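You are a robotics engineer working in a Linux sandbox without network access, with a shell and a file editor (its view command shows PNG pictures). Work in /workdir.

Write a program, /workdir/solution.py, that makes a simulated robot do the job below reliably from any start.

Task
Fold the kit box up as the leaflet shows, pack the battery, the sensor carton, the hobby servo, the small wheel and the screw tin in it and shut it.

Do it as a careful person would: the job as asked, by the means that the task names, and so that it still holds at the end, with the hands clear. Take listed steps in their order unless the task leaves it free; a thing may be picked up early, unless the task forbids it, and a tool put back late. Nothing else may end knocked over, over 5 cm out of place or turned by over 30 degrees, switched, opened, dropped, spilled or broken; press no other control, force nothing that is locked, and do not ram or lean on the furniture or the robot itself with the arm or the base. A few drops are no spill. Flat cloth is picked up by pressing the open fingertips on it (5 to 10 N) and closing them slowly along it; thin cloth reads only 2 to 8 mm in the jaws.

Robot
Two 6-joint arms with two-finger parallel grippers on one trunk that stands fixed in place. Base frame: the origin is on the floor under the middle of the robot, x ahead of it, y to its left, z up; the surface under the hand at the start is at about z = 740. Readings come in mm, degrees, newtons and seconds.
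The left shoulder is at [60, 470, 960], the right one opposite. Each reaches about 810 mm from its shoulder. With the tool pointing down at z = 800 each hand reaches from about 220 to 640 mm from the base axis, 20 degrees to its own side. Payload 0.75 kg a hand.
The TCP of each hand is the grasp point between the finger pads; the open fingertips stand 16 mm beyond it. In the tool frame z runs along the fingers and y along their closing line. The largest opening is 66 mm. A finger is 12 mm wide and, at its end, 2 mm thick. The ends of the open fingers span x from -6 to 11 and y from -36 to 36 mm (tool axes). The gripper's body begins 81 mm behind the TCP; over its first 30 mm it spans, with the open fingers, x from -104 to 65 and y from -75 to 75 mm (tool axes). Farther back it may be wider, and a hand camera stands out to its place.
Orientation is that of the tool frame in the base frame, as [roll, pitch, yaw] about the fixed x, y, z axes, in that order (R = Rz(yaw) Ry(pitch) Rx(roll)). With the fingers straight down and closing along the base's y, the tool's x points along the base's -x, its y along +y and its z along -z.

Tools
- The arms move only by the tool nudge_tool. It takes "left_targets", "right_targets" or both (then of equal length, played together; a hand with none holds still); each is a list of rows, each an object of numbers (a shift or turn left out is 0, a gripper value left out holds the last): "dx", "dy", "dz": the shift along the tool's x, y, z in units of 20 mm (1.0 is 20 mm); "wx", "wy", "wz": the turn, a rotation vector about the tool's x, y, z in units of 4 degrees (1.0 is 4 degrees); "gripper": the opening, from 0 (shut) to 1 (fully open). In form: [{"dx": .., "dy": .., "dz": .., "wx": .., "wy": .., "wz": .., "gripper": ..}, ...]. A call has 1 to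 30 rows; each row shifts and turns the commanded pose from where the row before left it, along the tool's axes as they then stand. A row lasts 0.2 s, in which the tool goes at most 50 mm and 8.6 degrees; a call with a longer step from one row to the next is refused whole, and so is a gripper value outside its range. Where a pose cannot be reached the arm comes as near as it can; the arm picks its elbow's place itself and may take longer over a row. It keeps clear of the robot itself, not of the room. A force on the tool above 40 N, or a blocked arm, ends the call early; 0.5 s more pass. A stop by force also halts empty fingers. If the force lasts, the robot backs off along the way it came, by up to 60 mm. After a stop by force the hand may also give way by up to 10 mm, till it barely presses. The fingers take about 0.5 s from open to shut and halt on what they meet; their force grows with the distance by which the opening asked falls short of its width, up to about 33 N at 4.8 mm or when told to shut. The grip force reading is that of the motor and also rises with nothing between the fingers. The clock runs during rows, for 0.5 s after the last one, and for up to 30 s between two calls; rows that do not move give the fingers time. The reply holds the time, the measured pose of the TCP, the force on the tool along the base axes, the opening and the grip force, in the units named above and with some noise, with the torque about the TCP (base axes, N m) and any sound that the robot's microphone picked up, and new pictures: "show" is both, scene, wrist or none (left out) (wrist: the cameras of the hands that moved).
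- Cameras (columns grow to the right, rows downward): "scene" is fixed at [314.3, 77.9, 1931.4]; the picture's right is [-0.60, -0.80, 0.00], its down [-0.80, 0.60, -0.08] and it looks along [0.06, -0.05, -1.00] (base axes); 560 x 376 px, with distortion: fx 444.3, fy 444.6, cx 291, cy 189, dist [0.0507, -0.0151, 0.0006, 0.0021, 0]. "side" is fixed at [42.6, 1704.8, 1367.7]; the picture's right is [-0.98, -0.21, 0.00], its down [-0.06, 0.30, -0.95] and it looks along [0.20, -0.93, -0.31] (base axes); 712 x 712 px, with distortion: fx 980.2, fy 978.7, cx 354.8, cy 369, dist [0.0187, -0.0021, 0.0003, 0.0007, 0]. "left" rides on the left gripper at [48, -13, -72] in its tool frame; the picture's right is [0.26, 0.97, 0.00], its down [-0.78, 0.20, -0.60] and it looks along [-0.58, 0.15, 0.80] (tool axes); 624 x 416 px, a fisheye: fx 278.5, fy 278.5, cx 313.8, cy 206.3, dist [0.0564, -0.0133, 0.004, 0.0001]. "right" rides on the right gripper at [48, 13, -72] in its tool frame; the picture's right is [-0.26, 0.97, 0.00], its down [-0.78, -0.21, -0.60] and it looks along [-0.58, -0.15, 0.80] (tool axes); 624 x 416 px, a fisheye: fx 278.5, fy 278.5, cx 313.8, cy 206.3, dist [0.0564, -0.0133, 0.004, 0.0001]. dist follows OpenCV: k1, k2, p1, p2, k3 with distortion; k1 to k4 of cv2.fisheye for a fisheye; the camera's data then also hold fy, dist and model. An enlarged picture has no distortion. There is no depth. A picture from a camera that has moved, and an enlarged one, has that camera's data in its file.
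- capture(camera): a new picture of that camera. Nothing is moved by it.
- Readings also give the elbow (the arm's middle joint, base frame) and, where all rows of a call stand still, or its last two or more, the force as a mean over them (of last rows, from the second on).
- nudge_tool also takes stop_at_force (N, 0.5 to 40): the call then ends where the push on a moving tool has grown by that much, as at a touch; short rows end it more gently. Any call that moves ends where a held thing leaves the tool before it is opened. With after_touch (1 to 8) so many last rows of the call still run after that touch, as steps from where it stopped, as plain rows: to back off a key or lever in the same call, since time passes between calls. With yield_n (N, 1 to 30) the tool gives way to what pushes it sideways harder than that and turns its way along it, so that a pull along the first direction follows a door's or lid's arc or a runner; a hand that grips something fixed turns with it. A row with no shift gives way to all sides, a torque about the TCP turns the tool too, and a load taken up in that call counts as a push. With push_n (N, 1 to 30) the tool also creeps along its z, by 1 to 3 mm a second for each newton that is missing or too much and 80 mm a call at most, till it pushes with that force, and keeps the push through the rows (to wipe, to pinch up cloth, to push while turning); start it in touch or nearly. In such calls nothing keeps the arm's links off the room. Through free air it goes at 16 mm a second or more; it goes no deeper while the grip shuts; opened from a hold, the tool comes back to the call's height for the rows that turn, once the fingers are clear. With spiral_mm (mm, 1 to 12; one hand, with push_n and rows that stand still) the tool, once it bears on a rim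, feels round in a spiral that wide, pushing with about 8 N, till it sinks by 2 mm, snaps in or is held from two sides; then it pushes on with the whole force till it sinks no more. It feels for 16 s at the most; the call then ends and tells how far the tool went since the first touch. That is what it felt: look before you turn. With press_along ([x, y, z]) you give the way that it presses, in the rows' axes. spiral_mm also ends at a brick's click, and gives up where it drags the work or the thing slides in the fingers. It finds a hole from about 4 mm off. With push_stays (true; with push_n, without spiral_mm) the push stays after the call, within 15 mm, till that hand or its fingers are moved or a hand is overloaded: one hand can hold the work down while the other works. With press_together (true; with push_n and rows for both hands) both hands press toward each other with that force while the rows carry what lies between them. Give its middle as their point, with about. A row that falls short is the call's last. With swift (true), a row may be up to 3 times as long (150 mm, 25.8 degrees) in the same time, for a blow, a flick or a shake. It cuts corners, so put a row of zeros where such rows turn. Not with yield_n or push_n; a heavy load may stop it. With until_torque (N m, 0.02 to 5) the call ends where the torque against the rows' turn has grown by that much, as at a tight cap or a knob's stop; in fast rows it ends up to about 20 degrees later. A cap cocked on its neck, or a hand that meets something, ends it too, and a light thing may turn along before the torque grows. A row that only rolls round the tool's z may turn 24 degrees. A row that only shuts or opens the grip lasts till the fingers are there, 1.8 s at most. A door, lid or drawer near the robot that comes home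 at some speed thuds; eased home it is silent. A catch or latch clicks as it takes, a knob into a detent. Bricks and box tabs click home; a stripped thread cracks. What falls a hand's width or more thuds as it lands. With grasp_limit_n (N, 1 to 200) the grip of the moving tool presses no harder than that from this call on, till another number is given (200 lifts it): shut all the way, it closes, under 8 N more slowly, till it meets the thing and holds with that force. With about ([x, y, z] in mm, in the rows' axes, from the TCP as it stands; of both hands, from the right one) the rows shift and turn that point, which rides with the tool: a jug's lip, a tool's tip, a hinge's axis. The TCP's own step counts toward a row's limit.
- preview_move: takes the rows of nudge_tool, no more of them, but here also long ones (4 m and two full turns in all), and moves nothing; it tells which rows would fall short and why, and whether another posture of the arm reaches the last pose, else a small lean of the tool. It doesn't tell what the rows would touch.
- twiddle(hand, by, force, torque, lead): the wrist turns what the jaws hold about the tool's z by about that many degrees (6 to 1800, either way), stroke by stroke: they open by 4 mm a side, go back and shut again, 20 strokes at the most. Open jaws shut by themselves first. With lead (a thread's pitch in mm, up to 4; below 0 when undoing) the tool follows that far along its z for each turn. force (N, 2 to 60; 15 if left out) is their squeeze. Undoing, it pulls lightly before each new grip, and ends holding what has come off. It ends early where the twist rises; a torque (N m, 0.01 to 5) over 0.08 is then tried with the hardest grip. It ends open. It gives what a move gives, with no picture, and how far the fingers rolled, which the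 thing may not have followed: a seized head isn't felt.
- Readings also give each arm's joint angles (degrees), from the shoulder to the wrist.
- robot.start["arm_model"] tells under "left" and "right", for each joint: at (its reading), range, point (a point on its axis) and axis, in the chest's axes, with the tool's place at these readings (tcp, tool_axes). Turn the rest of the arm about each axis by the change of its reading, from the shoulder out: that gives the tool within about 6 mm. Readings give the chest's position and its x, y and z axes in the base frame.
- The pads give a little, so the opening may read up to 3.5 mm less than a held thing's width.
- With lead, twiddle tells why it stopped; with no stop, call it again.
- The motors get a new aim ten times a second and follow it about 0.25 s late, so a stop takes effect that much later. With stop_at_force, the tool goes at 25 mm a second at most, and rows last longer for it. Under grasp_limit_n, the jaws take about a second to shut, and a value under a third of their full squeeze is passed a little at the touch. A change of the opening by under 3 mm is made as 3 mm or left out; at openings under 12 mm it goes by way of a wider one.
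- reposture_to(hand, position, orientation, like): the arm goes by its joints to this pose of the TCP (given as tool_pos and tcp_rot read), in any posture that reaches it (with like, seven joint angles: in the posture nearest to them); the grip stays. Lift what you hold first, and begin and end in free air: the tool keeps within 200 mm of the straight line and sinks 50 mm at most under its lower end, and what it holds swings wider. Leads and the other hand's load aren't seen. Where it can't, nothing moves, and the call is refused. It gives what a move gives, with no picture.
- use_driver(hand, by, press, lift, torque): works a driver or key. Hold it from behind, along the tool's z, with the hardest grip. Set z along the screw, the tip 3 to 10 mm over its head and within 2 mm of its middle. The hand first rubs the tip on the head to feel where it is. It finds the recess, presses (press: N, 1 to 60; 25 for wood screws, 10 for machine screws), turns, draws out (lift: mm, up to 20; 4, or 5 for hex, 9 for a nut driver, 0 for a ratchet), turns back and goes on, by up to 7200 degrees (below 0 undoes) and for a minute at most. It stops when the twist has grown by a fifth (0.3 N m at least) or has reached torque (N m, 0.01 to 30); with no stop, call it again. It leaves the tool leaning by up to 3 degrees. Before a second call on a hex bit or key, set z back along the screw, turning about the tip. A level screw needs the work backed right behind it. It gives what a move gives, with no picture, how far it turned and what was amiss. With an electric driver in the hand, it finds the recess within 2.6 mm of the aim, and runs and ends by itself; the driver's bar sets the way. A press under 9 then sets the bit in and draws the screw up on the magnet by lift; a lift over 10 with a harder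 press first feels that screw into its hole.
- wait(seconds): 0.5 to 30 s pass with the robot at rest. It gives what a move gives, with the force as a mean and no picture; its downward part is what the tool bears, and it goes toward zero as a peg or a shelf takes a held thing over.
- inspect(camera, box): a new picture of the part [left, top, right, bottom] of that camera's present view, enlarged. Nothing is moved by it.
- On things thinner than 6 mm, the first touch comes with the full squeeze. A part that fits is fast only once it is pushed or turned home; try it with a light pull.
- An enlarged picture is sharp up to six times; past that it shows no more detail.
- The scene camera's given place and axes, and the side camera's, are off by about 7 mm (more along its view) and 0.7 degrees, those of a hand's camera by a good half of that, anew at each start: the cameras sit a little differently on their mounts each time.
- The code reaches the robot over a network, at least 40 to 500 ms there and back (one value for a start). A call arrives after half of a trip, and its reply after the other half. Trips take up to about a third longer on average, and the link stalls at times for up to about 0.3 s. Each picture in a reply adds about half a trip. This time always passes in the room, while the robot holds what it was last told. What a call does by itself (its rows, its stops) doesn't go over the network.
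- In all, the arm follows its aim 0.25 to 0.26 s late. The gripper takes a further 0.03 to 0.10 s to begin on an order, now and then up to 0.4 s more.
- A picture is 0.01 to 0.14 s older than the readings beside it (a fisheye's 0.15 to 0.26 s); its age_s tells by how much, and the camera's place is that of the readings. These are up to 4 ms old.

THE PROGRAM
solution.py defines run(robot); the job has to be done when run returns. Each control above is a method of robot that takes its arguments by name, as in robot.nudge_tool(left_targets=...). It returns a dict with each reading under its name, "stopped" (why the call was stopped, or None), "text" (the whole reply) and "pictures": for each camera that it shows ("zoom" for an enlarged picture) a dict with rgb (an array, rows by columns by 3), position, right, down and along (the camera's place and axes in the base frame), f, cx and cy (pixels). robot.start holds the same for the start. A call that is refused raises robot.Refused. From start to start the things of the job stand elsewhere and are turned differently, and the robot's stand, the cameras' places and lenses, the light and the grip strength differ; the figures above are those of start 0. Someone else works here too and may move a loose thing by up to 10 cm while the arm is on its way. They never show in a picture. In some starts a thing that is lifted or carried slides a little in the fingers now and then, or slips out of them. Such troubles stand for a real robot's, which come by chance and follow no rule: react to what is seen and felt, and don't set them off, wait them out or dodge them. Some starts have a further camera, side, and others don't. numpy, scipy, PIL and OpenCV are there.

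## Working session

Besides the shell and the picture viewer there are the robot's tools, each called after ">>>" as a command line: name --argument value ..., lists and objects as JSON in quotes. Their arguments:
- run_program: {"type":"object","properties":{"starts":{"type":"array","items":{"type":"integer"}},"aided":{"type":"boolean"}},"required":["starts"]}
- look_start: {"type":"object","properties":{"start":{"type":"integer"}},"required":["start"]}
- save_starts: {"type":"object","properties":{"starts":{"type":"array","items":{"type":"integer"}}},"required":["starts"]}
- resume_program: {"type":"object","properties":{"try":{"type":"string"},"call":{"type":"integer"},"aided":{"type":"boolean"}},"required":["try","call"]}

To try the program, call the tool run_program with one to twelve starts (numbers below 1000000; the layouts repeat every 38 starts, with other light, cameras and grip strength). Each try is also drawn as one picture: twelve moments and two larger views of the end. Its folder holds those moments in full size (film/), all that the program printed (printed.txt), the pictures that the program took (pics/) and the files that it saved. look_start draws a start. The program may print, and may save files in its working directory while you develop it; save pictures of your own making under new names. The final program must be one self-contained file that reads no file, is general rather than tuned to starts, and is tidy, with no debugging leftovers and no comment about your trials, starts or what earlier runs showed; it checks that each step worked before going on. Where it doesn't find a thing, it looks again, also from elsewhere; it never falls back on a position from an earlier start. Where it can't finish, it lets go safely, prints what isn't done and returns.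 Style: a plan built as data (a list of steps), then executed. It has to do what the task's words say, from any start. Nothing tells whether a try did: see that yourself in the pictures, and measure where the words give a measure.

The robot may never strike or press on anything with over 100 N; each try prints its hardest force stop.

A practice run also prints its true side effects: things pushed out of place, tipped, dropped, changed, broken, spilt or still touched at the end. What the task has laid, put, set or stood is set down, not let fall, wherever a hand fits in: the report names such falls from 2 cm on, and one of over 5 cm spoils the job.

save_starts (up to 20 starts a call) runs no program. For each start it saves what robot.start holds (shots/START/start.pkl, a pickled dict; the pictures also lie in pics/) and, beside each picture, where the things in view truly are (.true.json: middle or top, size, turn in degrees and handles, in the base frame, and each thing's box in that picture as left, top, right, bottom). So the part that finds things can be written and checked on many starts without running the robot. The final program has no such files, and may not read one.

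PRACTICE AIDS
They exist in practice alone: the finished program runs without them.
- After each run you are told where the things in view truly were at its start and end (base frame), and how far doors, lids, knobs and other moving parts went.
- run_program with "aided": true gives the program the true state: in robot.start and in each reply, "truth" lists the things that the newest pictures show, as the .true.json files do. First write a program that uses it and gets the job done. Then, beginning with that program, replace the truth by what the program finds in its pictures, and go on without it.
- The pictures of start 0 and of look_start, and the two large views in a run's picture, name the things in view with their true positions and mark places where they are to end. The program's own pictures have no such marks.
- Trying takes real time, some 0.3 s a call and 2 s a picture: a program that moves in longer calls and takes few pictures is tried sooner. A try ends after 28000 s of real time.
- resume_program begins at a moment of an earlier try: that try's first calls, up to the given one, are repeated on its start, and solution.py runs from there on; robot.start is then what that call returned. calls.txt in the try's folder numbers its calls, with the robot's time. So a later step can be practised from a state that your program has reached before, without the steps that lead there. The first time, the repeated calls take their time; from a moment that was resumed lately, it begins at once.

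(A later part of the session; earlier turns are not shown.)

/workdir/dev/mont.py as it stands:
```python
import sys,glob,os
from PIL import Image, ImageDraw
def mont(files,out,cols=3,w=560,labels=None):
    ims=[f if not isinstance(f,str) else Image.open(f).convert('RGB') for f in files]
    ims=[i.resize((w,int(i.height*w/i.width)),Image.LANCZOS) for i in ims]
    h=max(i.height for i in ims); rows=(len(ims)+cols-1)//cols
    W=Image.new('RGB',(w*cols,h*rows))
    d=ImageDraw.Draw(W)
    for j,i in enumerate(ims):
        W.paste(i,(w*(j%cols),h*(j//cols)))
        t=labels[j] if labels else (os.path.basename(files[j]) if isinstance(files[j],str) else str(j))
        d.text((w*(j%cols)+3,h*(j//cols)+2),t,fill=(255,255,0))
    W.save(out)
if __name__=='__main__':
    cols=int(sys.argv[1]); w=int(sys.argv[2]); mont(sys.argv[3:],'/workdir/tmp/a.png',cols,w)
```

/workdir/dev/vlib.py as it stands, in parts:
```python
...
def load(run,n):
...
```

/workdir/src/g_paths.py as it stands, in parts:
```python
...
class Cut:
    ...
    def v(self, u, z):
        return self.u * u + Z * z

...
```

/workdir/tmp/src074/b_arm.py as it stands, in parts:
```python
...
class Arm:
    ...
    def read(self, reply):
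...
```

```bash
cd /workdir && cat dev/harness.py dev/ed.py dev/vlib.py dev/regress.py tmp/ear.py tmp/lg.py dev/o.sh
```

```text
# ================================================================ dev harness (not in the final program)
import json, pickle, time, os, traceback
from PIL import Image
np.set_printoptions(precision=1, suppress=True, linewidth=200)
_out = open('out.txt', 'w')
def say(*a): print(*a, file=_out, flush=True)
NAMES = {'front': 'front wall', 'top': 'wall top', 'inner': 'inner wall', 'back': 'back wall', 'lid': 'lid', 'flap': 'lid flap'}
for _s, _w in ((1, 'right'), (-1, 'left')):
    NAMES.update({('side', _s): _w + ' side', ('front ear', _s): _w + ' front ear', ('back ear', _s): _w + ' back ear', ('wing', _s): _w + ' lid wing'})
def short(name): return name if isinstance(name, str) else ('R' if name[1] > 0 else 'L') + ''.join(w[0] for w in name[0].split())
class Spy:
    def __init__(s, robot, n=0):
        s._r = robot; s.start = robot.start; s.Refused = robot.Refused; s.n = n; s.truth = {}; s.fresh = set(); s.log = open('log.jsonl', 'w'); s.note(robot.start); s.last = robot.start; s.tag = ''; s.peak = 0
    def note(s, r):
        if r.get('truth'):
            s.fresh = {t['name'] for t in r['truth']}
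            s.truth.update({t['name']: t for t in r['truth']})
    def __getattr__(s, name):
        def f(**k):
            s.n += 1
            try: r = getattr(s._r, name)(**k)
            except s.Refused as e:
                say(s.n, 'REFUSED', name, e); raise
            s.note(r)
            if 'clock' in r: s.last = r
            d = {a: b for a, b in r.items() if a not in ('pictures', 'text')}
            d['n'] = s.n; d['call'] = name; d['tag'] = s.tag; d['pics'] = list(r.get('pictures') or [])
            if not d['pics']: d.pop('truth', None)
            s.log.write(json.dumps(d, default=str) + '\n'); s.log.flush()
            odd = {a: b for a, b in d.items() if not a.startswith(('left_', 'right_', 'chest', 'clock', 'truth', 'n', 'call', 'tag', 'pics', 'stop')) and 'joints allow' not in a and b and name not in ('inspect', 'capture')}
            if odd: say(s.n, '!!', str(odd)[:200])
            return r
        return f
    def true(s, c):
        n = 'kit box ' + NAMES[c]; return '%.0f' % s.truth[n]['now'] if n in s.fresh else '?'
    def folds(s): return ' '.join('%s=%s' % (short(c), s.true(c)) for c in NAMES if s.true(c) not in ('?', '0', '-0'))
def pack(o):
    t = type(o).__name__
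    if t == 'Arm': return ('@arm', o.name)
    if t == 'Hands': return ('@hands', {a.name: dict(a.__dict__) for a in o.arms}, o.clicks)
    if t == 'Item': return ('@item', o.name, o.at, o.score)
    if t in ('Box', 'View'): return ('@' + t, {k: pack(v) for k, v in o.__dict__.items() if k not in ('rgb', 'red', 'blueness', 'hidden', 'void', 'bare', 'board')})
    if isinstance(o, dict): return {pack(k): pack(v) for k, v in o.items()}
    if isinstance(o, (list, tuple)): return type(o)(pack(v) for v in o)
    return o
def save(job, i):
    spy = job.hands.robot
    pickle.dump((spy.n, i, spy.truth, {k: pack(v) for k, v in job.__dict__.items()}), open('ck_%d.pkl' % spy.n, 'wb'))
def load(robot, path):
    n, i, truth, d = pickle.load(open('/workdir/runs/' + path, 'rb'))
    spy = Spy(robot, n); spy.truth = {**truth, **spy.truth}
    hands = Hands.__new__(Hands); hands.robot = spy; hands.reply = robot.start; hands.clicks = d['hands'][2]
    for name, a in d['hands'][1].items():
        arm = Arm.__new__(Arm); arm.__dict__.update(a); setattr(hands, name, arm)
    hands.arms = hands.left, hands.right
    def un(o):
        if isinstance(o, tuple) and o and isinstance(o[0], str) and o[0].startswith('@'):
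            if o[0] == '@arm': return getattr(hands, o[1])
            if o[0] == '@hands': return hands
            if o[0] == '@item':
                x, = [it for it in make_items() if it.name == o[1]]; x.at, x.score = o[2:]; return x
            c = globals()[o[0][1:]]; x = c.__new__(c); x.__dict__.update({k: un(v) for k, v in o[1].items()}); return x
        if isinstance(o, dict): return {un(k): un(v) for k, v in o.items()}
        if isinstance(o, (list, tuple)): return type(o)(un(v) for v in o)
        return o
    job = Dev.__new__(Dev); job.__dict__.update({k: un(v) for k, v in d.items()})
    return job, i
def overlay(view, box, name):
    im = cv2.resize((255 * (view.rgb / 255) ** .7).astype('u1'), None, fx=1.5, fy=1.5, interpolation=cv2.INTER_LINEAR)
    rims = visible_rims(view, box)
    if rims:
        good, e = colour_edges(view, *rims[2:5], 2.5)
        for a, b, g in zip(rims[2], e, good): cv2.circle(im, tuple(int(c) for c in np.round((a * 1.5 + .25) * 4)), 6, (0, 255, 0) if g and np.linalg.norm(a - b) < 2 else (255, 0, 0), -1, cv2.LINE_AA, 2)
    Image.fromarray(im).save(name, quality=85)
_track = track; _locate = locate; _shares = []; _got = []
def track(*a, **k):
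    _shares.append(0); return _track(*a, **k)
def locate(b, views, *a):
    r = _locate(b, views, *a); _got[:] = r
    for v in views: v.place()
    return r
_seen = []
class Dev(Job):
    def view(s, arm, way=None, height=110):
        v = super().view(arm, way, height); spy = s.hands.robot; _seen.append((spy.n, v, set(spy.fresh)))
        pickle.dump((pack(s.box), [(pack(v), cv2.imencode('.png', v.rgb.astype('u1'))[1])], None, spy.truth, spy.fresh), open('v%03d.pkl' % spy.n, 'wb'))
        return v
    def look(s, arm, *ways, creases=(), folds=None, height=110):
        spy = s.hands.robot; _shares.clear(); _seen.clear(); _got.clear()
        try: super().look(arm, *ways, creases=creases, folds=folds, height=height)
        finally:
            if _got:
                t = spy.truth.get('kit box'); b, share, score = _got; spy.fresh = set().union(*[f for _, _, f in _seen])
                say(','.join(str(n) for n, *_ in _seen), ' look', arm.name[0], b.at, 'err', np.r_[b.at[:2] - t['centre'][:2], wrap(b.at[2] - t['yaw'])] if t else '', 'share %.2f/%d' % (share, len(_shares)), 's%.0f' % score if folds else '', ' '.join('%s=%.0f(%s)' % (short(c), b.fold[c], spy.true(c)) for c in creases), '|', spy.folds() if len(creases) else '')
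                for n, v, _ in _seen: overlay(v, b, 'o%03d.jpg' % n)
    def tell(s, tag):
        b = s.box
        say(s.hands.robot.n, '  ', tag, ' | '.join('%s %s F%s w%.0f' % (a.name[0], b.local(a.tip()).round().astype(int), (a.force @ b.R).round().astype(int), a.width) for a in s.hands.arms))
    def move(s, arm, ways, height=None, **k):
        try: super().move(arm, ways, height, **k)
        finally:
            if arm.push.any() or k.get('grasp_limit_n'): s.tell('miss %s' % ((arm.tip() - arm.goal[0]) @ s.box.R))
            if PEEK and height is None: s.peek('m', *PEEK)
    def gauge_gap(s):
        r = super().gauge_gap(); spy = s.hands.robot; overlay(_seen[-1][1], s.box, 'o%03d.jpg' % spy.n)
        say(spy.n, '  GAP %.0f lid=%.0f(%s)' % (r[0], lid_angle(*r, s.box.fold['flap']), spy.true('lid'))); return r
    def items_now(s, items):
        T = s.hands.robot.truth
        for it in items:
            say(s.hands.robot.n, ' item', it.name, it.at, '%.2f' % it.score, 'true', T[it.name]['centre'] if it.name in T else None, T[it.name]['yaw'] if it.name in T else None)
    def search(s, items, scene): super().search(items, scene); s.items_now(items)
    def spot(s, item): arm = super().spot(item); s.items_now([item]); return arm
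    def overview(s):
        v = super().overview(); Image.fromarray(v.rgb.astype('u1')).save('s%03d.jpg' % s.hands.robot.n); return v
    def find_again(s):
        super().find_again(); say(s.hands.robot.n, '  found again', s.box.at)
    def rake(s, item, arm):
        a = item.at.copy(); super().rake(item, arm); say(s.hands.robot.n, '  RAKE', item.name, a, item.at)
    def stays(s, item, arm, way):
        r = super().stays(item, arm, way); s.items_now([item]); return r
    def let_go(s):
        s.peek('trouble'); super().let_go()
    def peek(s, tag, at=(0, 30, 25), half=220):
        spy = s.hands.robot
        if not spy.truth: return
        cam = 'side' if 'side' in FIXED else 'scene'
        v = FIXED[cam]; P = s.box.point(at); u = v.project(P); k = half * v.f[0] / np.linalg.norm(P - v.p); W, H = v.size
        box = [int(max(0, u[0] - k)), int(max(0, u[1] - k * H / W)), int(min(W, u[0] + k)), int(min(H, u[1] + k * H / W))]
        if box[2] - box[0] < 20 or box[3] - box[1] < 20: return
        im = spy.inspect(camera=cam, box=box)['pictures']['zoom']['rgb']
        Image.fromarray((255 * (im / 255.) ** .7).astype('u1')).save('p%03d_%s.jpg' % (spy.n, tag), quality=90)
        say(spy.n, '  peek', tag, spy.folds())
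FIXED = {}
PEEK = None
def run(robot):
    global RESUME
    def off(path):
        d = pickle.load(open('/workdir/runs/' + path, 'rb'))[3]['hands'][1]
        return sum(np.linalg.norm(d[a]['reading'][0] - robot.start[a + '_tool_pos']) for a in d)
    if RESUME and robot.start['clock'] > 1:
        RESUME = min(RESUME.split(','), key=off)
        job, first = load(robot, RESUME); FIXED.update(pickle.load(open('/workdir/runs/' + RESUME.split('/')[0] + '/fixed.pkl', 'rb')))
        for c, d in FIXED.items(): FIXED[c] = View.__new__(View); FIXED[c].__dict__.update(d[1])
    else:
        job, first = Dev(Spy(robot)), 0; FIXED.update({c: View(p) for c, p in robot.start['pictures'].items() if c in ('scene', 'side')})
    pickle.dump(pack(FIXED), open('fixed.pkl', 'wb'))
    spy = job.hands.robot
    try:
        for i, (label, step, *args) in list(enumerate(PLAN))[first:LAST]:
            save(job, i); spy.tag = label; say(spy.n, '== %d %s t=%.0f' % (i, label, spy.last['clock']))
            def logged(job, *args):
                try: getattr(job, step.__name__)(*args)
                except Failed as e:
                    say(spy.n, 'TROUBLE', e, [f.name for f in traceback.extract_tb(e.__traceback__)][1:]); job.tell('at'); raise
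            if not attempt(job, label, logged, *args):
                say(spy.n, 'GAVE UP', label); return
        save(job, i + 1); job.let_go(); say(spy.n, 'DONE t=%.0f' % spy.last['clock'])
    except Exception:
        say('CRASH', traceback.format_exc())
def sub(f,a,b,n=1):
    s=open(f).read(); assert s.count(a)>=1,(f,a); open(f,'w').write(s.replace(a,b) if n==0 else s.replace(a,b,n))
def cut(f,a,b,new):
    s=open(f).read(); i=s.index(a); j=s.index(b,i) if b else len(s); open(f,'w').write(s[:i]+new+s[j:])
A,B,C,D,E,F,G,H=['/workdir/src/'+n+'.py' for n in 'a_geom b_arm c_cam d_box e_track f_items g_paths h_job'.split()]
# offline helpers: saved views with the truth
import sys, pickle, glob, json, os, time, re, numpy as np, cv2
sys.path.insert(0,'/workdir/dev')
for f in sorted(glob.glob(os.environ.get('SRC','/workdir/src')+'/[a-f]_*.py')): exec(open(f).read())
np.set_printoptions(precision=1, suppress=True, linewidth=200)
from PIL import Image
from mont import mont
NAMES = {'front': 'front wall', 'top': 'wall top', 'inner': 'inner wall', 'back': 'back wall', 'lid': 'lid', 'flap': 'lid flap'}
for _s, _w in ((1, 'right'), (-1, 'left')):
    NAMES.update({('side', _s): _w + ' side', ('front ear', _s): _w + ' front ear', ('back ear', _s): _w + ' back ear', ('wing', _s): _w + ' lid wing'})
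def name(c):
    if c[0] in 'RL': return ({'s':'side','fe':'front ear','be':'back ear','w':'wing'}[c[1:]], 1 if c[0]=='R' else -1)
    return c
class A: mount=np.zeros(6)
EDGE={3:275,8:275,16:275,19:275,22:275,26:275,29:285,35:275,27:340}
import functools
@functools.cache
def jobdict(run): return pickle.load(open(max(glob.glob(f'/workdir/runs/{run}/ck_*.pkl'),key=os.path.getmtime),'rb'))[3]
def load(run,n):
    b, views, _, T, fresh = pickle.load(open(f'/workdir/runs/{run}/v{n:03d}.pkl','rb'))
    box=Box(0,0,0); box.__dict__.update(b[1]); d,rgb=views[0]; d=d[1]; rgb=cv2.imdecode(rgb,1)
    pic=dict(position=d['p'],right=d['R'][:,0],down=d['R'][:,1],along=d['R'][:,2],f=d['f'][0],fy=d['f'][1],cx=d['c'][0],cy=d['c'][1],model=d['model'],dist=d['k'],rgb=rgb)
    v=View(pic); v.rgb=rgb.astype(np.float32); v.red=v.rgb[...,0].copy(); v.arm=A; v.seat=d['seat']; v.width=d['width']
    J=jobdict(run); v.note_ground(J['edge'],J['stand'])
    v.place=lambda v=v,p=v.p,R=v.R: v.__dict__.update(p=p,R=R)
    true={c:T['kit box '+n]['now'] for c,n in NAMES.items() if 'kit box '+n in fresh}
    return box,v,T,true
def looks(run):
    for l in open(f'/workdir/runs/{run}/out.txt'):
        m=re.match(r'([\d,]+)  look . \[(.*?)\].*share \S+ (s-?\d+)?(.*?)\|',l)
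        if m: yield [int(n) for n in m[1].split(',')],np.array(m[2].split(),float),bool(m[3]),[name(c) for c in re.findall(r'(\w+)=-?\d+\(',m[4])]
def runs(*pats): return sorted(os.path.basename(d) for p in pats for d in glob.glob('/workdir/runs/'+p) if os.path.exists(d+'/out.txt'))
def overlay(view,box,k=1.5):
    im=cv2.resize((255*(view.rgb/255)**.7).astype('u1'),None,fx=k,fy=k); rims=visible_rims(view,box)
    if rims:
        good,e=colour_edges(view,*rims[2:5],2.5)
        for p,q,g in zip(rims[2],e,good): cv2.circle(im,tuple(int(c) for c in np.round((p*k+(k-1)/2)*4)),7,(0,255,0) if g and np.linalg.norm(p-q)<2 else (255,0,0),-1,cv2.LINE_AA,2)
    return Image.fromarray(im)
# usage: regress.py 'RUNS*' ...   (env SRC, OFF, ALL)
exec(open('/workdir/dev/vlib.py').read())
from multiprocessing import Pool
_track=track
def track(*a):
    global CNT; CNT+=1; return _track(*a)
def short(name): return name if isinstance(name, str) else ('R' if name[1] > 0 else 'L') + ''.join(w[0] for w in name[0].split())
def folds_of(cs):
    c=cs[0]
    if c=='front': return [{'front': a, 'top': .2 * b + b * b / 800, 'inner': .8 * b - b * b / 800} for a in (0, *range(10, 92, 5)) for b in (*range(0, 40, 4), *range(40, 181, 10))]
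    if c=='lid': return [{c:a} for a in np.arange(56, 93, 1.5)]
    if c=='back': return [{'back': a, 'lid': b} for a in range(0, 91, 5) for b in range(0, 91, 5) if b < 1.2 * a + 10]+[{'back': a * 2 / 3, 'lid': a / 3} for a in np.arange(1.5, 20, 1.5)]
    if 'ear' in c[0]: return [{c:a} for a in np.arange(-72,116,5.)]
    return [{c:a} for a in np.arange(0,125,4.)]
def one(job, keep=False):
    global CNT; CNT=0
    run,ns,at,scanned,cs=job; L=[load(run,n) for n in ns]; box,_,T,true=L[-1]; views=[l[1] for l in L]; true={k:v for l in L for k,v in l[3].items()}
    if os.environ.get('OFF'):
        rng=np.random.default_rng(ns[0]); a=rng.uniform(0,6.28); r=float(os.environ['OFF']); box.at=box.at+(r*np.cos(a),r*np.sin(a),rng.normal()*r/8)
    t0=time.time(); b,share,score=locate(box,views,cs,folds_of(cs) if scanned else None)
    t=T['kit box']; err=np.r_[b.at[:2]-t['centre'][:2],wrap(b.at[2]-t['yaw'])]
    r=(run,ns,share,CNT//(1+scanned),score,scanned,[(short(c),b.fold[c],true.get(c,np.nan)) for c in cs],err,time.time()-t0)
    return (r,b,views) if keep else r
def show(r): print(r[0],r[1],'%.2f/%d s%.0f'%r[2:5],' '.join('%s=%.0f(%.0f)'%c for c in r[6]),r[7],'%.1fs'%r[8])
if __name__=='__main__':
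    if ':' in sys.argv[1]:
        ims=[];labels=[]
        for a in sys.argv[1:]:
            run,n=a.split(':'); job,=[(run,*l) for l in looks(run) if int(n) in l[0]]; r,b,views=one(job,True); show(r)
            ims+=[overlay(v,b) for v in views]; labels+=[a]*len(views)
        mont(ims,'/workdir/tmp/a.png',3 if len(ims)>4 else 2,630 if len(ims)>4 else 800,labels); sys.exit()
    jobs=[(run,*l) for run in runs(*sys.argv[1:]) for l in looks(run) if os.path.exists(f'/workdir/runs/{run}/v{l[0][0]:03d}.pkl')]
    if os.environ.get('ONLY'): jobs=[j for j in jobs if j[4] and re.match(os.environ['ONLY'],short(j[4][0]))]
    t=time.time()
    with Pool(2) as p: R=p.map(one,jobs,4)
    e=np.array([c[1]-c[2] for r in R if r[5] for c in r[6][:1]]); e=np.abs(e[~np.isnan(e)])
    print(len(R),'looks %.0f s; mean share %.3f'%(time.time()-t,np.mean([r[2] for r in R])),'share<.65:',sum(r[2]<.65 for r in R),'angle err median %.1f, >4: %d, >7: %d of %d'%(np.median(e),(e>4).sum(),(e>7).sum(),len(e)))
    if os.environ.get('OFF'):
        ok=np.array([np.abs(r[7][:2]).max()<9 and abs(r[7][2])<2.5 for r in R]); s=np.array([r[2] for r in R])
        print('right',np.histogram(s[ok],np.arange(.2,1.15,.1))[0],'wrong',np.histogram(s[~ok],np.arange(.2,1.15,.1))[0],sum(s<.2))
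        R=[r for r,o,x in zip(R,ok,s) if not o and x>.65]
    for r in R:
        if os.environ.get('ALL') or any(abs(c[1]-c[2])>6 for c in r[6]) or r[2]<.56 or r[5] and r[4]<8 or np.abs(r[7][:2]).max()>10: show(r)
exec(open('/workdir/dev/vlib.py').read())
ims=[]
for run,n in [a.split(':') for a in sys.argv[1:]]:
    (ns,at,_,cs),=[l for l in looks(run) if int(n) in l[0]]
    L=[load(run,k) for k in ns]; box,_,T,true=L[-1]; views=[l[1] for l in L]; c=cs[0]
    print(track(box,views,cs,[c],(24,14,8,4,2.5)))
    among=carried_by(c); print(run,n,'true',true.get(c))
    print(*['%d:%d/%d'%(a,sum(rim_score(v,visible_rims(v,box.folded({c:a}),among)) for v in views),cover(views,box.folded({c:a}))/100) for a in np.arange(-72,116,5.)])
    ims+=[overlay(v,box.folded({c:true[c]})) for v in views]
mont(ims,'/workdir/tmp/a.png',2,936)
import json,sys
run,a,b=sys.argv[1],int(sys.argv[2]),int(sys.argv[3]); names=sys.argv[4:]
for l in open('/workdir/runs/%s/log.jsonl'%run):
    d=json.loads(l)
    if a<=d['n']<=b:
        T={t['name']:t for t in d.get('truth',[])}
        print(d['n'],d['call'],d.get('clock'),*[(d.get(h+'_tool_pos'),d.get(h+'_tcp_rot'),d.get(h+'_force'),d.get(h+'_gripper_width')) for h in (['left','right'] if 'both' in names else ['right'] if 'right' in names else ['left'])],d.get('stopped') or '',d.get('heard') or '',*[(k,T[k].get('centre'),T[k].get('yaw')) for k in T if any(k.endswith(n) for n in names)])
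#!/bin/bash
# o.sh RUN [from step] [to step]: the log without the static angles
awk -v a="${2:-0}" -v b="${3:-99}" '/^[0-9]+ == /{on=($3>=a && $3<=b)} on' /workdir/runs/$1/out.txt | sed -E 's/ (top|inner)=[-0-9]+ (inner)=[-0-9]+ / /; s/ [LR]fe=(89|90|91)( |$)/ /g; s/ front=(89|90)( |$)/ /; s/ [LR]s=(89|90|91)( |$)/ /g; s/  +/ /g; s/\[ /[/g' | cut -c1-230
```

```bash
cd /workdir && python3 dev/sum.py 076; cat dev/fake.py; cat dev/fakeall.sh
```

```text
076_start10 2@19: . . 1 16 95 3@42: . . 2 15 23 94 4@71: -41 92 5@77: -40 90 6@82: . . 7@87: 1/-1 1/9 44/15 8@100: 44/15 cc . 9@108: -40 87 10@116: -40 93 11@121: . . 0 13 21 96 12@146: 1 17 97 13@161: . 0 15 25 69 14@181: . . . 20@240: 2/-2 8/4 gap88:69(68) gap54:78(94) 102/77 DONE t=902
076_start12 1@13: rake rake 2@25: . . . 1 17 93 3@52: . . 2 15 23 95 4@80: -48(-41!) 92 5@88: . . -42 89 6@106: . . 7@111: 1/-3 1/8 44/15 8@124: 43/13 cc . 9@132: -40 89 10@140: . . -40 95 11@151: . <<155 stopped in row 4 (right hand): the force on the tool passed its limit at 40 N>> . . 1 14 23 96 12@185: . . 2 17 miss[-14  7  1] miss[-15 15 -4] 52 102 13@210: . . 2 18 67 14@229: . . 15@234: <<242 stopped in row 15 (left hand): the held thing left the tool; the commanded pose is now the measured one>> 16@256: <<264 stopped in row 15 (left hand): the held thing left the tool; the commanded pose is now the measured one>> 20@305: 2/-1 10/-4 gap93:68(67) gap54:78(94) 101/78 DONE t=1114
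076_start14 2@26: . . 1 16 25 95 3@54: 2 14 22 94 4@74: . . -42 90 5@89: -41 89 6@94: . . 7@99: 1/-3 0/9 44/15 8@112: 44/15 cc . 9@128: -40 88 10@136: -40 93 11@141: . . -0 16 24 96 12@166: -1 18 miss[-12 13  1] miss[-12 17 -2] 56 100 13@187: . . 2 15 24 67 14@211: . . . 20@268: 1/1 5/6 gap106:64(64) gap92:68(68) miss[12 16 5] gap54:78(94) 102/78 DONE t=1065
076_start4 2@12: . . 1 14 23 95 3@40: . . 3 16 24 95 4@69: -41 92 5@75: -41 90 6@80: . . 7@85: 0/-0 1/12 45/14 8@98: 46/14 cc . 9@106: -41 88 10@114: -40 94 11@119: . . 1 16 91 98 12@143: -0 14 24 93 100 13@166: . . 1 16 71 14@186: . . . 16@206: rake 20@246: 0/-0 3/8 gap86:69(69) gap55:78(94) 101/79 DONE t=956
076_start40 2@33: . . 1 12 21 95 3@62: 2 16 23 94 4@82: -42 89 5@88: -43 88 6@95: . . 7@100: 1/-1 miss[ 1  0 -18] <<106 stopped in row 5 (right hand): the force on the tool passed its limit at 40 N>> 1/10 44/15 8@120: 42/18 cc . 9@131: . . -42 90 10@142: -40 91 11@147: . . -0 16 25 98 12@171: -1 15 26 99 13@188: 2 15 24 66 14@207: . . 20@259: 0/0 9/-2 gap90:69(68) gap55:78(94) 101/78 DONE t=981
076_start43 2@12: . . 1 15 23 96 3@38: . . 2 15 23 95 4@67: -43 92 5@73: -43 90 6@78: . . 7@83: 1/-2 1/11 45/16 8@96: 44/16 cc . 9@107: -43 90 10@114: -42 90 11@120: . . 1 16 95 12@139: 0 16 miss[-12 10  0] miss[-12 17 -3] 49 100 13@159: . . 2 14 27(22!) 68 14@183: . . . 20@240: 2/-1 10/-4 gap100:65(65) miss[6 12 3] gap54:78(94) 101/78 DONE t=1032
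076_start45 2@12: . . 1 2 16 95 3@40: . . 2 15 23 95 4@69: -40 90 5@75: . . -40 89 6@90: . . 7@95: 0/-0 1/12 46/15 8@108: 46/15 cc . 9@120: -41 90 10@127: . . -40 95 11@137: . . 0 14 23 97 12@161: . . . 2 17 miss[-12  5  0] miss[-17  7  1] miss[-18 16 -4] miss[-20 15  1] miss[-22 15  6] 63 103 13@192: . . 2 17 71 14@211: . . . 16@231: rake 20@272: 2/-2 11/-1 gap77:71(71) gap54:77(94) 101/79 DONE t=1090
076_start47 2@19: . . 1 17 95 3@41: 2 15 23 95 4@61: -43 92 5@68: -42 89 6@73: . . 7@78: 0/-0 0/10 46/15 8@91: 46/16 cc . 9@99: -42 89 10@108: -41 94 11@113: . . 1 16 95 12@132: 0 16 miss[-12  7  2] miss[-16 11  2] miss[-15 19 -3] 56 102 13@152: . . 2 17 70 14@171: . . . 19@219: <<225 stopped in row 11 (right hand): the held thing left the tool; the commanded pose is now the measured one>> <<236 stopped in row 5 (right hand): the held thing left the tool; the commanded pose is now the measured one>> 20@251: 2/-2 6/6 gap85:69(69) gap55:77(94) 101/78 DONE t=1023
076_start49 2@26: . . 0 12 21 94 3@53: 2 15 22 94 4@73: -44 91 5@79: -41 93 6@84: . . 7@89: 3/-6 2/7 45/13 8@102: 45/14 cc . 9@110: -40 86 10@118: -40 91 11@123: . . 0 15 24 97 12@147: 1 16 miss[-10 14 -6] 46 102 13@167: . . 1 14 25 69 14@191: . . 15@196: rake <<208 stopped in row 6 (left hand): the held thing left the tool; the commanded pose is now the measured one>> 17@232: left hand out of reach, approached as far as the arm can: " <<236 a hand fell short of its way>> left hand out of reach, approached as far as the arm can: " <<245 a hand fell short of its way>> left hand out of reach, approached as far as the arm can: " <<254 a hand fell short of its way>> left hand out of reach, approached as far as the arm can: " <<263 a hand fell short of its way>> <<265 GAVE UP pack the hobby servo>>
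076_start51 2@13: . . 1 17 95 3@36: . . 2 14 23 94 4@65: -38 93 5@71: . . -42 88 6@86: . . 7@91: 0/-1 -0/11 45/15 8@104: 45/14 cc . 9@112: -42 90 10@120: . . -38 90 11@130: . . -0 16 96 12@149: . . 1 15 25 miss[-15 10 -1] miss[-14 17 -7] 47 102 13@180: . . 2 16 25 69 14@204: . . 15@209: rake 18@244: rake 20@266: 2/-2 11/-6 gap92:68(68) miss[8 12 6] gap54:78(94) 101/78 DONE t=1018
076_start6 2@26: . . 1 6 17 94 3@54: . . 3 15 22 95 4@82: -43 91 5@88: . . -42 89 6@105: . . 7@110: 1/-1 2/8 46/13 8@123: 46/13 cc . 9@131: -42 89 10@139: . . -40 92 11@149: . . 1 16 25 97 12@172: . . 2 3 18 miss[-9 14 -6] 44 102 13@201: . . 1 21(14!) 70 14@220: . . 15@225: rake rake rake rake 17@265: <<270 the hobby servo is not properly in the fingers>> 20@302: 1/-1 9/3 <<316 stopped in row 15 (right hand): the force on the tool passed its limit at 40 N>> ERR[245 247 11] SHARE0.08 <<324 the box is not where it was>> ERR[245 247 11] SHARE0.08 <<330 the box is not where it was>> ERR[246 247 11] SHARE0.08 <<336 the box is not where it was>> <<337 GAVE UP shut the lid>>
076_start8 2@12: 1 17 93 3@27: . . 3 16 24 95 4@55: 97(-40!) 5@57: -41 90 6@66: . . 7@70: 1/-3 1/10 43/12 8@83: 43/15 cc . 9@93: -40 86 10@102: -44 94 11@108: . . -1 8 20 101 12@133: 0 16 miss[-14 10  3] miss[-14 19 -4] miss[-16 19  1] miss[-18 19  6] 62 100 13@155: . . 2 15 28 69 14@179: . . 16@195: <<198 the sensor carton is no longer where it was>> <<215 stopped in row 9 (left hand): the held thing left the tool; the commanded pose is now the measured one>> 19@249: ERR[1 -6 0] 20@259: ERR[1 -8 0] SHARE0.31 <<261 the box is not where it was>> 0/1 10/-4 ERR[-1 -7 2] SHARE0.49 <<285 the box is not where it was>> ERR[-5 -4 -4] SHARE0.44 <<293 the box is not where it was>> ERR[-4 -3 -3] SHARE0.44 <<300 the box is not where it was>> <<301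 GAVE UP shut the lid>>
exec(open('/workdir/dev/fakelib.py').read())
for i in ([int(a) for a in sys.argv[1:]] or range(38)):
    r = R_(); r.start = pickle.load(open(f'/workdir/shots/{i}/start.pkl', 'rb')); job = FakeJob(r, util.truth(i)); times = []
    try:
        for label, step, *args in PLAN:
            job.hands.tag = label; t = job.hands.t; job.box.loose = []; getattr(job, step.__name__)(*args); times.append(int(job.hands.t - t))
    except Failed as e: print(i, 'FAILED', label, e, [l.lineno for l in traceback.extract_tb(e.__traceback__)])
    print(i, '%ds' % job.hands.t, '; '.join(job.log), '||', '; '.join('%s: %s %.0f' % (*k, v) for k, v in job.hands.worst.items()), flush=True)
    if len(sys.argv) == 2: print(times)
cd /workdir; (python3 dev/fake.py $(seq 0 2 37) > tmp/f0.txt & python3 dev/fake.py $(seq 1 2 37) > tmp/f1.txt; wait); grep -h FAILED tmp/f[01].txt | cut -c1-200; cat tmp/f[01].txt | grep -v FAILED | sed 's/.*|| //' | tr ';' '\n' | sed 's/^ //' | sort | uniq -c; echo moves $(cat tmp/f[01].txt | grep -o -- '->' | wc -l)
```

```bash
cd /workdir && dev/o.sh 076_start49 17 17 | head -30; python3 tmp/lg.py 076_start49 232 238 servo; python3 - <<'E'
import json
for l in open('/workdir/runs/076_start49/log.jsonl'):
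    d=json.loads(l)
    if 233<=d['n']<=237: print(d['n'],d.get('left_joint angles'),{k:v for k,v in d.items() if 'reach' in k})
E
grep -n "^236\|^ *236" runs/076_start49/calls.txt | cut -c1-400
```

```text
232 == 17 pack the hobby servo t=760
233 look r [406.4 24.6 178.9] err [0.4 -6.4 -0.1] share 0.86/1 | 
234 item hobby servo [228. 493. 150.5] 0.69 true [224.0, 496.0, 750.0] 60.0
235 item hobby servo [229. 494. 150.5] 0.69 true [224.0, 496.0, 750.0] 60.0
236 !! {'left hand out of reach, approached as far as the arm can': "row 3 (row 3: the arm would meet the robot's body; short by 9.0 mm and 0.0 degrees)"}
236 TROUBLE a hand fell short of its way ['pack', 'grasp', 'rake', 'rake', 'move', 'move', 'move', 'play']
236 at l [170 -474 59] F[0 -1 1] w31 | r [1 301 149] F[-2 0 0] w66
237 peek trouble flap=66 Rbe=90 Rw=96 Lbe=86 Lw=101
241 found again [406.4 24.6 178.9]
242 look r [406. 24.8 178.8] err [-0. -6.2 -0.2] share 0.92/1 | 
243 item hobby servo [230. 493. 150.5] 0.69 true [224.0, 496.0, 750.0] 60.0
244 item hobby servo [229. 492. 149.] 0.69 true [224.0, 496.0, 750.0] 60.0
245 !! {'left hand out of reach, approached as far as the arm can': "row 3 (row 3: the arm would meet the robot's body; short by 5.0 mm and 0.0 degrees)"}
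245 TROUBLE a hand fell short of its way ['pack', 'grasp', 'rake', 'rake', 'move', 'move', 'move', 'play']
245 at l [172 -470 56] F[0 1 2] w26 | r [-1 300 151] F[2 0 0] w66
246 peek trouble flap=66 Rbe=90 Rw=96 Lbe=86 Lw=101
250 found again [406. 24.8 178.8]
251 look r [405.8 24.5 178.9] err [-0.2 -6.5 -0.1] share 0.91/1 | 
252 item hobby servo [230. 492. 150.5] 0.69 true [224.0, 496.0, 750.0] 60.0
253 item hobby servo [229. 492. 149.] 0.69 true [224.0, 496.0, 750.0] 60.0
254 !! {'left hand out of reach, approached as far as the arm can': "row 3 (row 3: the arm would meet the robot's body; short by 4.0 mm and 0.0 degrees)"}
254 TROUBLE a hand fell short of its way ['pack', 'grasp', 'rake', 'rake', 'move', 'move', 'move', 'play']
254 at l [172 -470 55] F[0 0 1] w26 | r [-1 300 151] F[1 1 0] w66
255 peek trouble flap=66 Rbe=90 Rw=96 Lbe=86 Lw=101
259 found again [405.8 24.5 178.9]
260 look r [404.7 25.1 179.2] err [-1.3 -5.9 0.2] share 0.88/1 | 
261 item hobby servo [229. 493. 149.] 0.69 true [224.0, 496.0, 750.0] 60.0
262 item hobby servo [230. 492. 149.] 0.69 true [224.0, 496.0, 750.0] 60.0
263 !! {'left hand out of reach, approached as far as the arm can': "row 3 (row 3: the arm would meet the robot's body; short by 3.0 mm and 0.0 degrees)"}
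263 TROUBLE a hand fell short of its way ['pack', 'grasp', 'rake', 'rake', 'move', 'move', 'move', 'play']
232 nudge_tool 760.2 ([444.8, 64.2, 848.5], [176.6, -3.9, 87.8], [0.6, -0.4, -2.1], 54.5)  
233 nudge_tool 761.2 ([444.9, 64.5, 849.3], [176.6, -3.9, 87.8], [0.7, -0.9, -2.0], 54.5)   ('hobby servo', [224.0, 496.0, 750.0], 60.0)
234 nudge_tool 765.4 ([224.1, 487.7, 863.7], [176.1, -0.6, 179.3], [1.5, -0.1, -1.2], 66.1)   ('hobby servo', [224.0, 496.0, 750.0], 60.0)
235 nudge_tool 769.4 ([244.1, 513.6, 819.4], [178.4, 2.9, -101.5], [-0.8, -0.2, 0.6], 66.1)   ('hobby servo', [224.0, 496.0, 750.0], 60.0)
236 nudge_tool 770.9 ([241.1, 509.4, 813.2], [178.7, 2.6, -101.1], [-0.4, 1.3, 1.1], 31.0)  
237 inspect None (None, None, None, None)   ('hobby servo', [224.0, 496.0, 750.0], 60.0)
238 nudge_tool 773.7 ([239.1, 514.9, 900.7], [177.8, 4.2, -99.6], [0.6, 0.0, -1.1], 44.9)  
233 [48.3, 49.5, 0.0, 52.4, -5.3, 78.7, -42.9] {}
234 [-1.3, -22.5, 0.0, 153.6, -5.2, 49.6, 1.3] {}
235 [-9.8, -7.6, 0.0, 152.8, -5.6, 35.3, 73.3] {}
236 [-9.1, -6.7, 0.0, 154.0, -5.2, 33.1, 74.2] {'left hand out of reach, approached as far as the arm can': "row 3 (row 3: the arm would meet the robot's body; short by 9.0 mm and 0.0 degrees)"}
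237 None {}
236:236 770.9 s nudge_tool
```

```bash
cd /workdir && dev/o.sh 076_start6 20 20 | head -24; ls runs/076_start6/p3*; dev/o.sh 076_start40 7 7 | head -12;  dev/o.sh 076_start12 11 11 | head -12
```

```text
302 == 20 shut the lid t=966
303 look l [403.5 23.9 178.1] err [6.5 -0.1 1.1] share 0.65/1 | 
305 miss [0.8 -1.4 2.5] l [1 -90 60] F[2 -4 29] w0 | r [34 56 98] F[-1 -1 0] w57
306,307 look r [403.7 24.1 178.1] err [6.7 0.1 1.1] share 0.81/2 s226 back=1(?) lid=-1(?) | flap=68 Rbe=90 Lbe=89
308 miss [0.5 -1.5 -1.5] l [1 -90 60] F[3 -4 33] w0 | r [1 331 22] F[-1 -1 1] w2
312,313 look r [405. 23.2 178.2] err [7. 0.2 1.2] share 0.82/2 s184 back=9(?) lid=3(?) | flap=65 Rbe=90 Lbe=89
316 TROUBLE stopped in row 15 (right hand): the force on the tool passed its limit at 40 N (the readings are from after the stop); the commanded pose is now the measured one ['shut', 'lower_lid', 'move', 'move', 'move', 'play']
316 at l [-2 -98 61] F[3 -5 9] w0 | r [-17 93 97] F[-1 1 4] w66
317 peek trouble back=67 lid=58 Rbe=108 Rw=97 
322 found again [649.7 288.5 194.2]
323,324 look l [660. 279.5 194.3] err [251. 248.5 12.3] share 0.08/18 | 
324 TROUBLE the box is not where it was ['shut', 'look', 'look']
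324 at l [37 -158 179] F[-4 1 1] w66 | r [612 381 289] F[-1 -1 0] w66
325 peek trouble top=83 lid=22 flap=66 Rbe=92 Rw=96 
328 found again [649.7 288.5 194.2]
329,330 look l [659.8 279.2 194.1] err [250.8 248.2 12.1] share 0.08/18 | 
330 TROUBLE the box is not where it was ['shut', 'look', 'look']
330 at l [36 -158 178] F[-4 1 -1] w66 | r [610 379 292] F[-1 -1 -1] w66
331 peek trouble lid=22 flap=66 Rw=96 
334 found again [649.7 288.5 194.2]
335,336 look l [661. 279.1 194. ] err [252. 248.1 12. ] share 0.08/18 | 
336 TROUBLE the box is not where it was ['shut', 'look', 'look']
336 at l [34 -157 180] F[-4 1 -1] w66 | r [613 381 288] F[0 1 0] w66
337 peek trouble top=83 lid=22 flap=66 Rbe=92 Rw=96 
runs/076_start6/p317_trouble.jpg
runs/076_start6/p325_trouble.jpg
runs/076_start6/p331_trouble.jpg
runs/076_start6/p337_trouble.jpg
100 == 7 fold up the front wall t=313
101,102 look l [404.2 48.7 183.4] err [2.2 -2.3 -0.6] share 0.92/2 s126 front=1(-0) inner=-1(0) | Rs=92 Rfe=87 Rbe=-39 Ls=92 Lfe=87 Lbe=-42
103 miss [0.4 6.7 -1.2] l [68 -107 132] F[1 -2 0] w66 | r [0 76 3] F[6 6 26] w0
104 miss [-0.1 -2.4 -0.1] l [0 -183 2] F[2 -2 30] w65 | r [0 76 3] F[4 6 26] w0
106 miss [0.9 -0.3 -17.7] l [1 -181 27] F[3 -2 0] w65 | r [0 76 4] F[1 1 0] w0
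106 TROUBLE stopped in row 5 (right hand): the force on the tool passed its limit at 40 N (the readings are from after the stop); the commanded pose is now the measured one ['raise_front', 'pinch', 'move', 'move', 'move', 'play']
106 at l [1 -181 27] F[3 -2 0] w65 | r [0 76 4] F[1 1 0] w0
107 peek trouble Rfe=87 Rbe=-39 Ls=92 Lfe=87 Lbe=-42
112 found again [404.2 48.7 183.4]
113,114 look l [404.7 48.9 183.4] err [1.7 -2.1 -0.6] share 0.88/2 s124 front=1(0) inner=10(14) | Rs=92 Rfe=87 Rbe=-39 Ls=92 Lfe=87
115 miss [3.4 2.5 -1.2] l [70 -106 131] F[1 -1 0] w65 | r [3 72 3] F[4 5 30] w0
119,120 look l [404.7 48.4 183.2] err [2.7 -2.6 -0.8] share 0.86/2 s72 front=44(45) inner=15(16) | front=45 Rfe=88 Rbe=-39 Ls=92 Lbe=-42
151 == 11 fold up the near wing t=532
152 look r [395.3 49.6 180.7] err [-0.7 0.6 0.7] share 0.87/1 | 
153 miss [0.5 -4.6 0.5] l [1 -35 5] F[4 -4 17] w0 | r [2 249 146] F[-3 -2 -1] w66
154 miss [2.4 1.9 -0.2] l [0 -35 5] F[3 -5 18] w0 | r [2 284 3] F[4 4 21] w0
155 TROUBLE stopped in row 4 (right hand): the force on the tool passed its limit at 40 N (the readings are from after the stop); the commanded pose is now the measured one ['fold_wing', 'slide', 'move', 'play']
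155 at l [2 49 8] F[3 -3 1] w0 | r [-1 367 4] F[-1 -2 -1] w0
156 peek trouble Ls=91 
161 found again [398. 55. 180.]
162 look r [396.9 56.9 180.8] err [0.9 1.9 0.8] share 0.82/1 | 
163 miss [2.4 -1.7 0.5] l [2 -32 5] F[4 -4 16] w0 | r [2 251 150] F[1 1 0] w66
164 miss [2. 1. -0.2] l [2 -32 5] F[2 -2 15] w0 | r [2 283 3] F[3 1 16] w0
166 look r [399.9 131.3 180.6] err [-1.1 2.3 0.6] share 0.70/1 | 
```

```bash
cd /workdir && python3 dev/mont.py 2 800 runs/076_start6/o312.jpg runs/076_start6/o313.jpg runs/076_start6/p317_trouble.jpg runs/076_start6/s322.jpg; python3 tmp/lg.py 076_start6 312 320 both box
```

```text
312 nudge_tool 1012.9 ([394.6, 120.1, 805.9], [-177.7, -33.5, -97.6], [-1.3, 2.8, 32.6], 0.0) ([289.2, -182.1, 1037.3], [-179.2, -5.4, 175.6], [-1.5, -0.9, -0.9], 65.7)   ('kit box', [398.0, 24.0, 741.0], 177.0)
313 nudge_tool 1017.4 ([394.7, 120.0, 805.9], [-177.7, -33.5, -97.6], [-2.4, 2.2, 32.2], 0.0) ([376.1, -357.1, 950.9], [175.2, 23.3, -96.6], [-0.1, 0.2, 1.4], 65.7)   ('kit box', [398.0, 23.0, 741.0], 177.0)
314 nudge_tool 1024.9 ([394.6, 120.0, 806.0], [-177.8, -33.9, -96.8], [-0.1, 1.1, 29.5], 0.0) ([392.4, -309.3, 797.6], [146.2, -3.9, 174.4], [-0.4, -0.5, -3.0], 0.0)  
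315 nudge_tool 1031.5 ([394.6, 120.7, 806.0], [-177.6, -33.9, -97.2], [2.9, -0.3, 26.7], 0.0) ([397.1, -103.3, 866.2], [148.6, -5.4, 175.7], [0.4, -0.6, 2.8], 66.0)  
316 nudge_tool 1034.9 ([398.3, 127.9, 806.4], [-178.1, -33.8, -96.1], [-3.2, 4.9, 8.6], 0.0) ([418.7, -87.9, 854.0], [147.2, -3.2, 176.3], [1.2, -1.0, 3.5], 66.0) stopped in row 15 (right hand): the force on the tool passed its limit at 40 N (the readings are from after the stop); the commanded pose is now the measured one 
317 inspect None (None, None, None, None) (None, None, None, None)   ('kit box', [411.0, 32.0, 741.0], -177.0)
318 nudge_tool 1037.6 ([398.5, 127.4, 891.8], [-178.0, -33.6, -95.7], [-0.5, 0.4, -1.2], 0.0) ([418.4, -89.3, 853.3], [147.4, -3.4, 176.0], [2.5, 0.3, 1.5], 66.0)  
319 nudge_tool 1040.0 ([398.1, 127.0, 892.6], [-178.0, -33.5, -95.7], [0.5, -1.3, -0.8], 0.0) ([415.1, -91.5, 904.0], [147.9, -3.9, 175.8], [0.7, -0.6, -1.4], 66.0)  
320 reposture_to 1041.6 ([151.8, 232.9, 1044.1], [-177.4, 0.7, -93.5], [0.7, -2.3, 1.4], 0.0) ([414.8, -91.2, 905.0], [147.9, -3.9, 176.0], [0.3, 0.2, -1.3], 66.0)  
```

View /workdir/tmp/a.png

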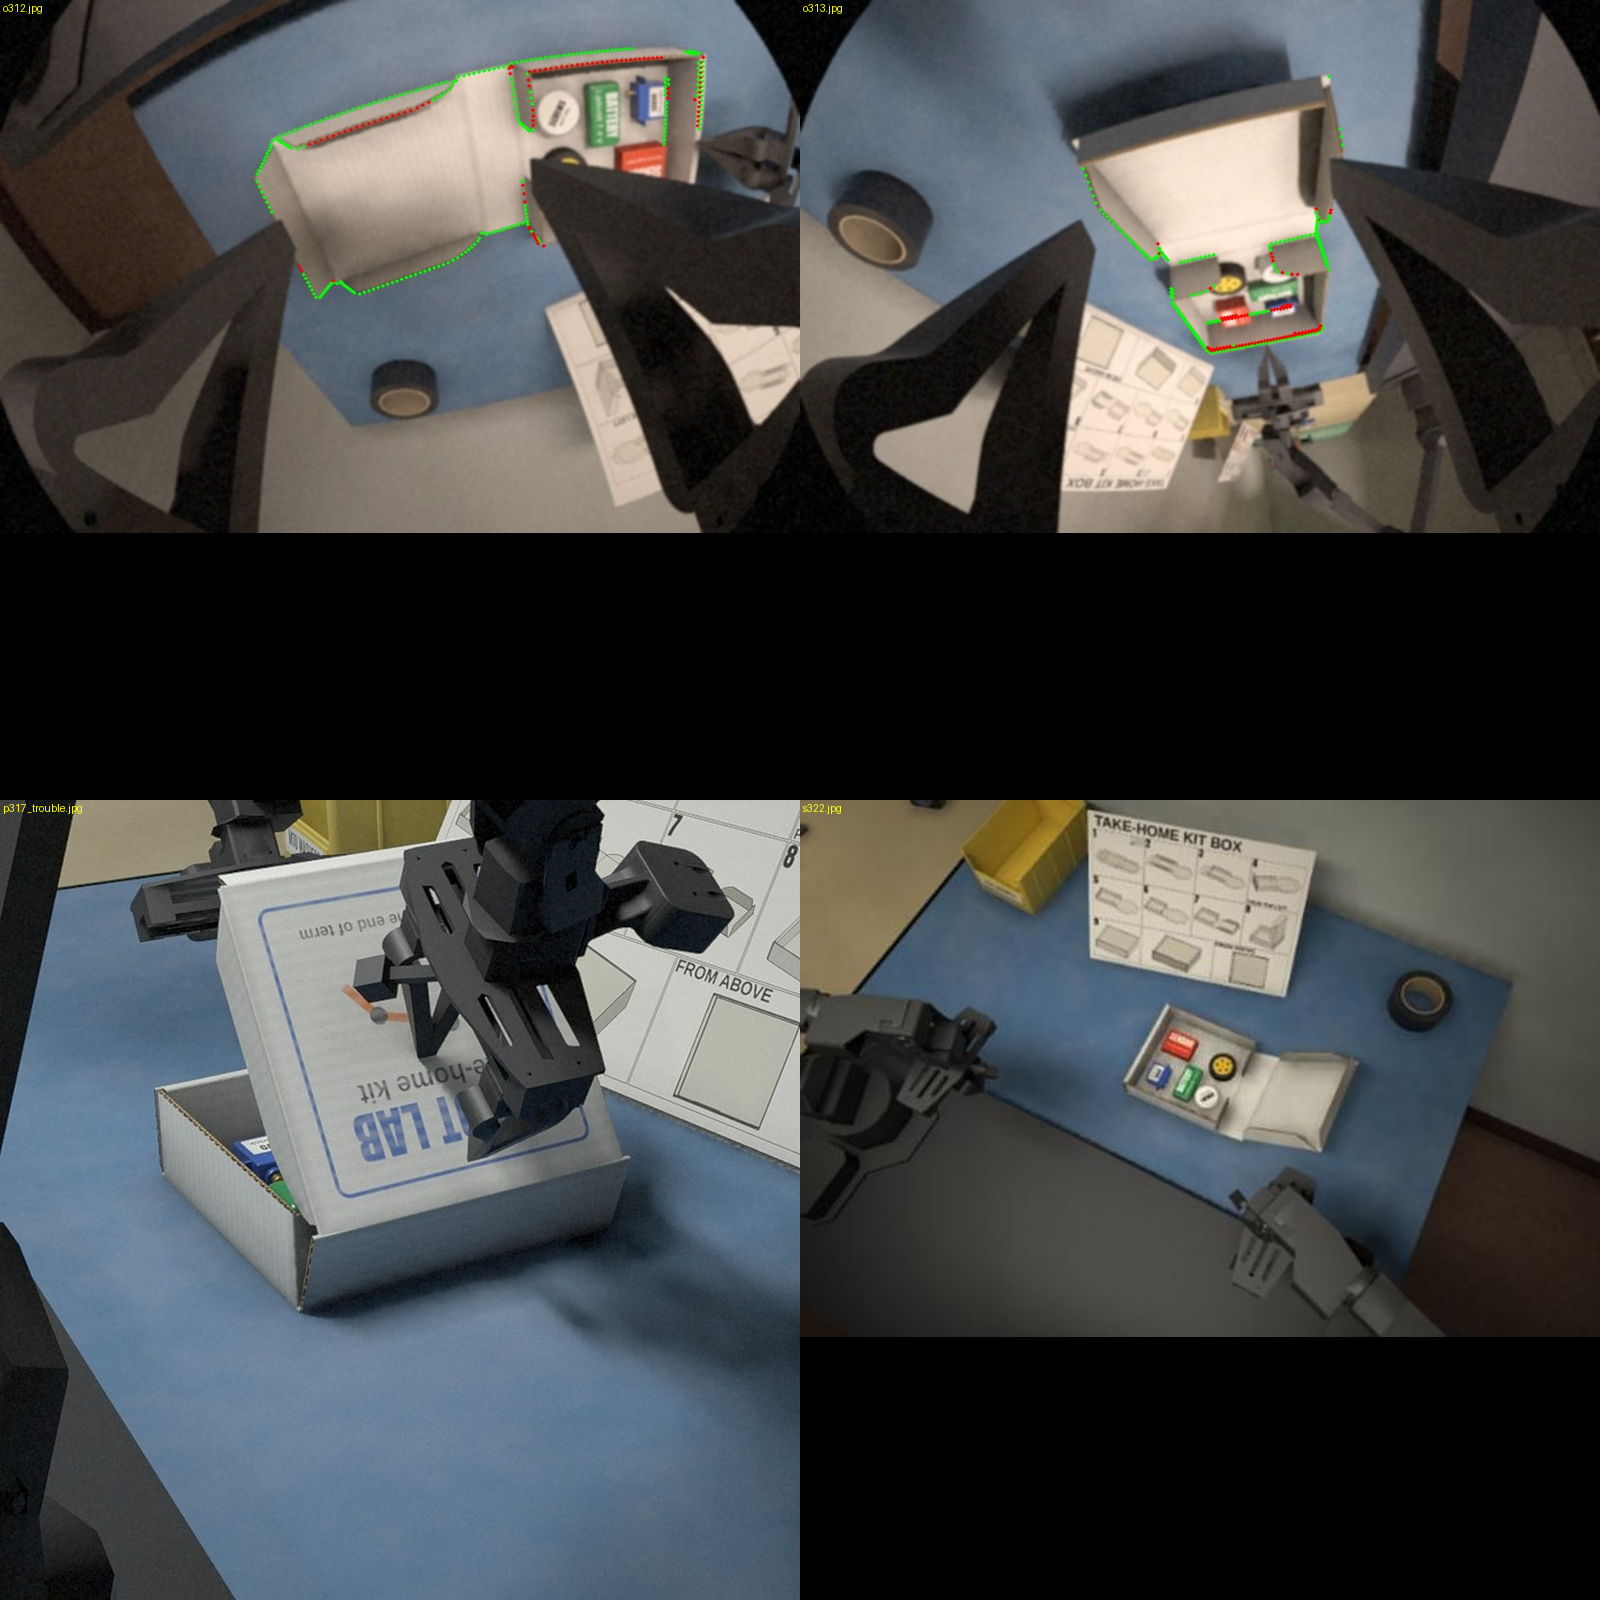

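```bash
cd /workdir && cat > tmp/dark.py <<'E'
exec(open('/workdir/dev/vlib.py').read())
ims=[];labels=[]
for a in sys.argv[1:]:
    run,n=a.split(':'); box,v,T,true=load(run,int(n))
    r=v.rgb.max(2)/np.percentile(v.red,97)
    im=(255*(v.rgb/255)**.7).astype('u1').copy()
    neutral=v.rgb[...,2]<1.25*v.red+4
    for lo,hi,c in ((0,.15,(0,0,160)),(.15,.2,(0,160,160)),(.2,.25,(0,200,0)),(.25,.3,(220,220,0)),(.3,.35,(230,0,0))):
        im[(r>=lo)&(r<hi)&neutral]=c
    ims.append(Image.fromarray(im)); labels.append(a)
mont(ims,'/workdir/tmp/a.png',3,624,labels)
E
OMP_NUM_THREADS=1 python3 tmp/dark.py 076_start8:56 074_start2:83 076_start6:83 076_start12:81 076_start40:83 076_start51:113
```

```text
Traceback (most recent call last):
  File "/workdir/tmp/dark.py", line 4, in <module>
    run,n=a.split(':'); box,v,T,true=load(run,int(n))
                                     ~~~~^^^^^^^^^^^^
  File "<string>", line 20, in load
FileNotFoundError: [Errno 2] No such file or directory: '/workdir/runs/076_start51/v113.pkl'
```

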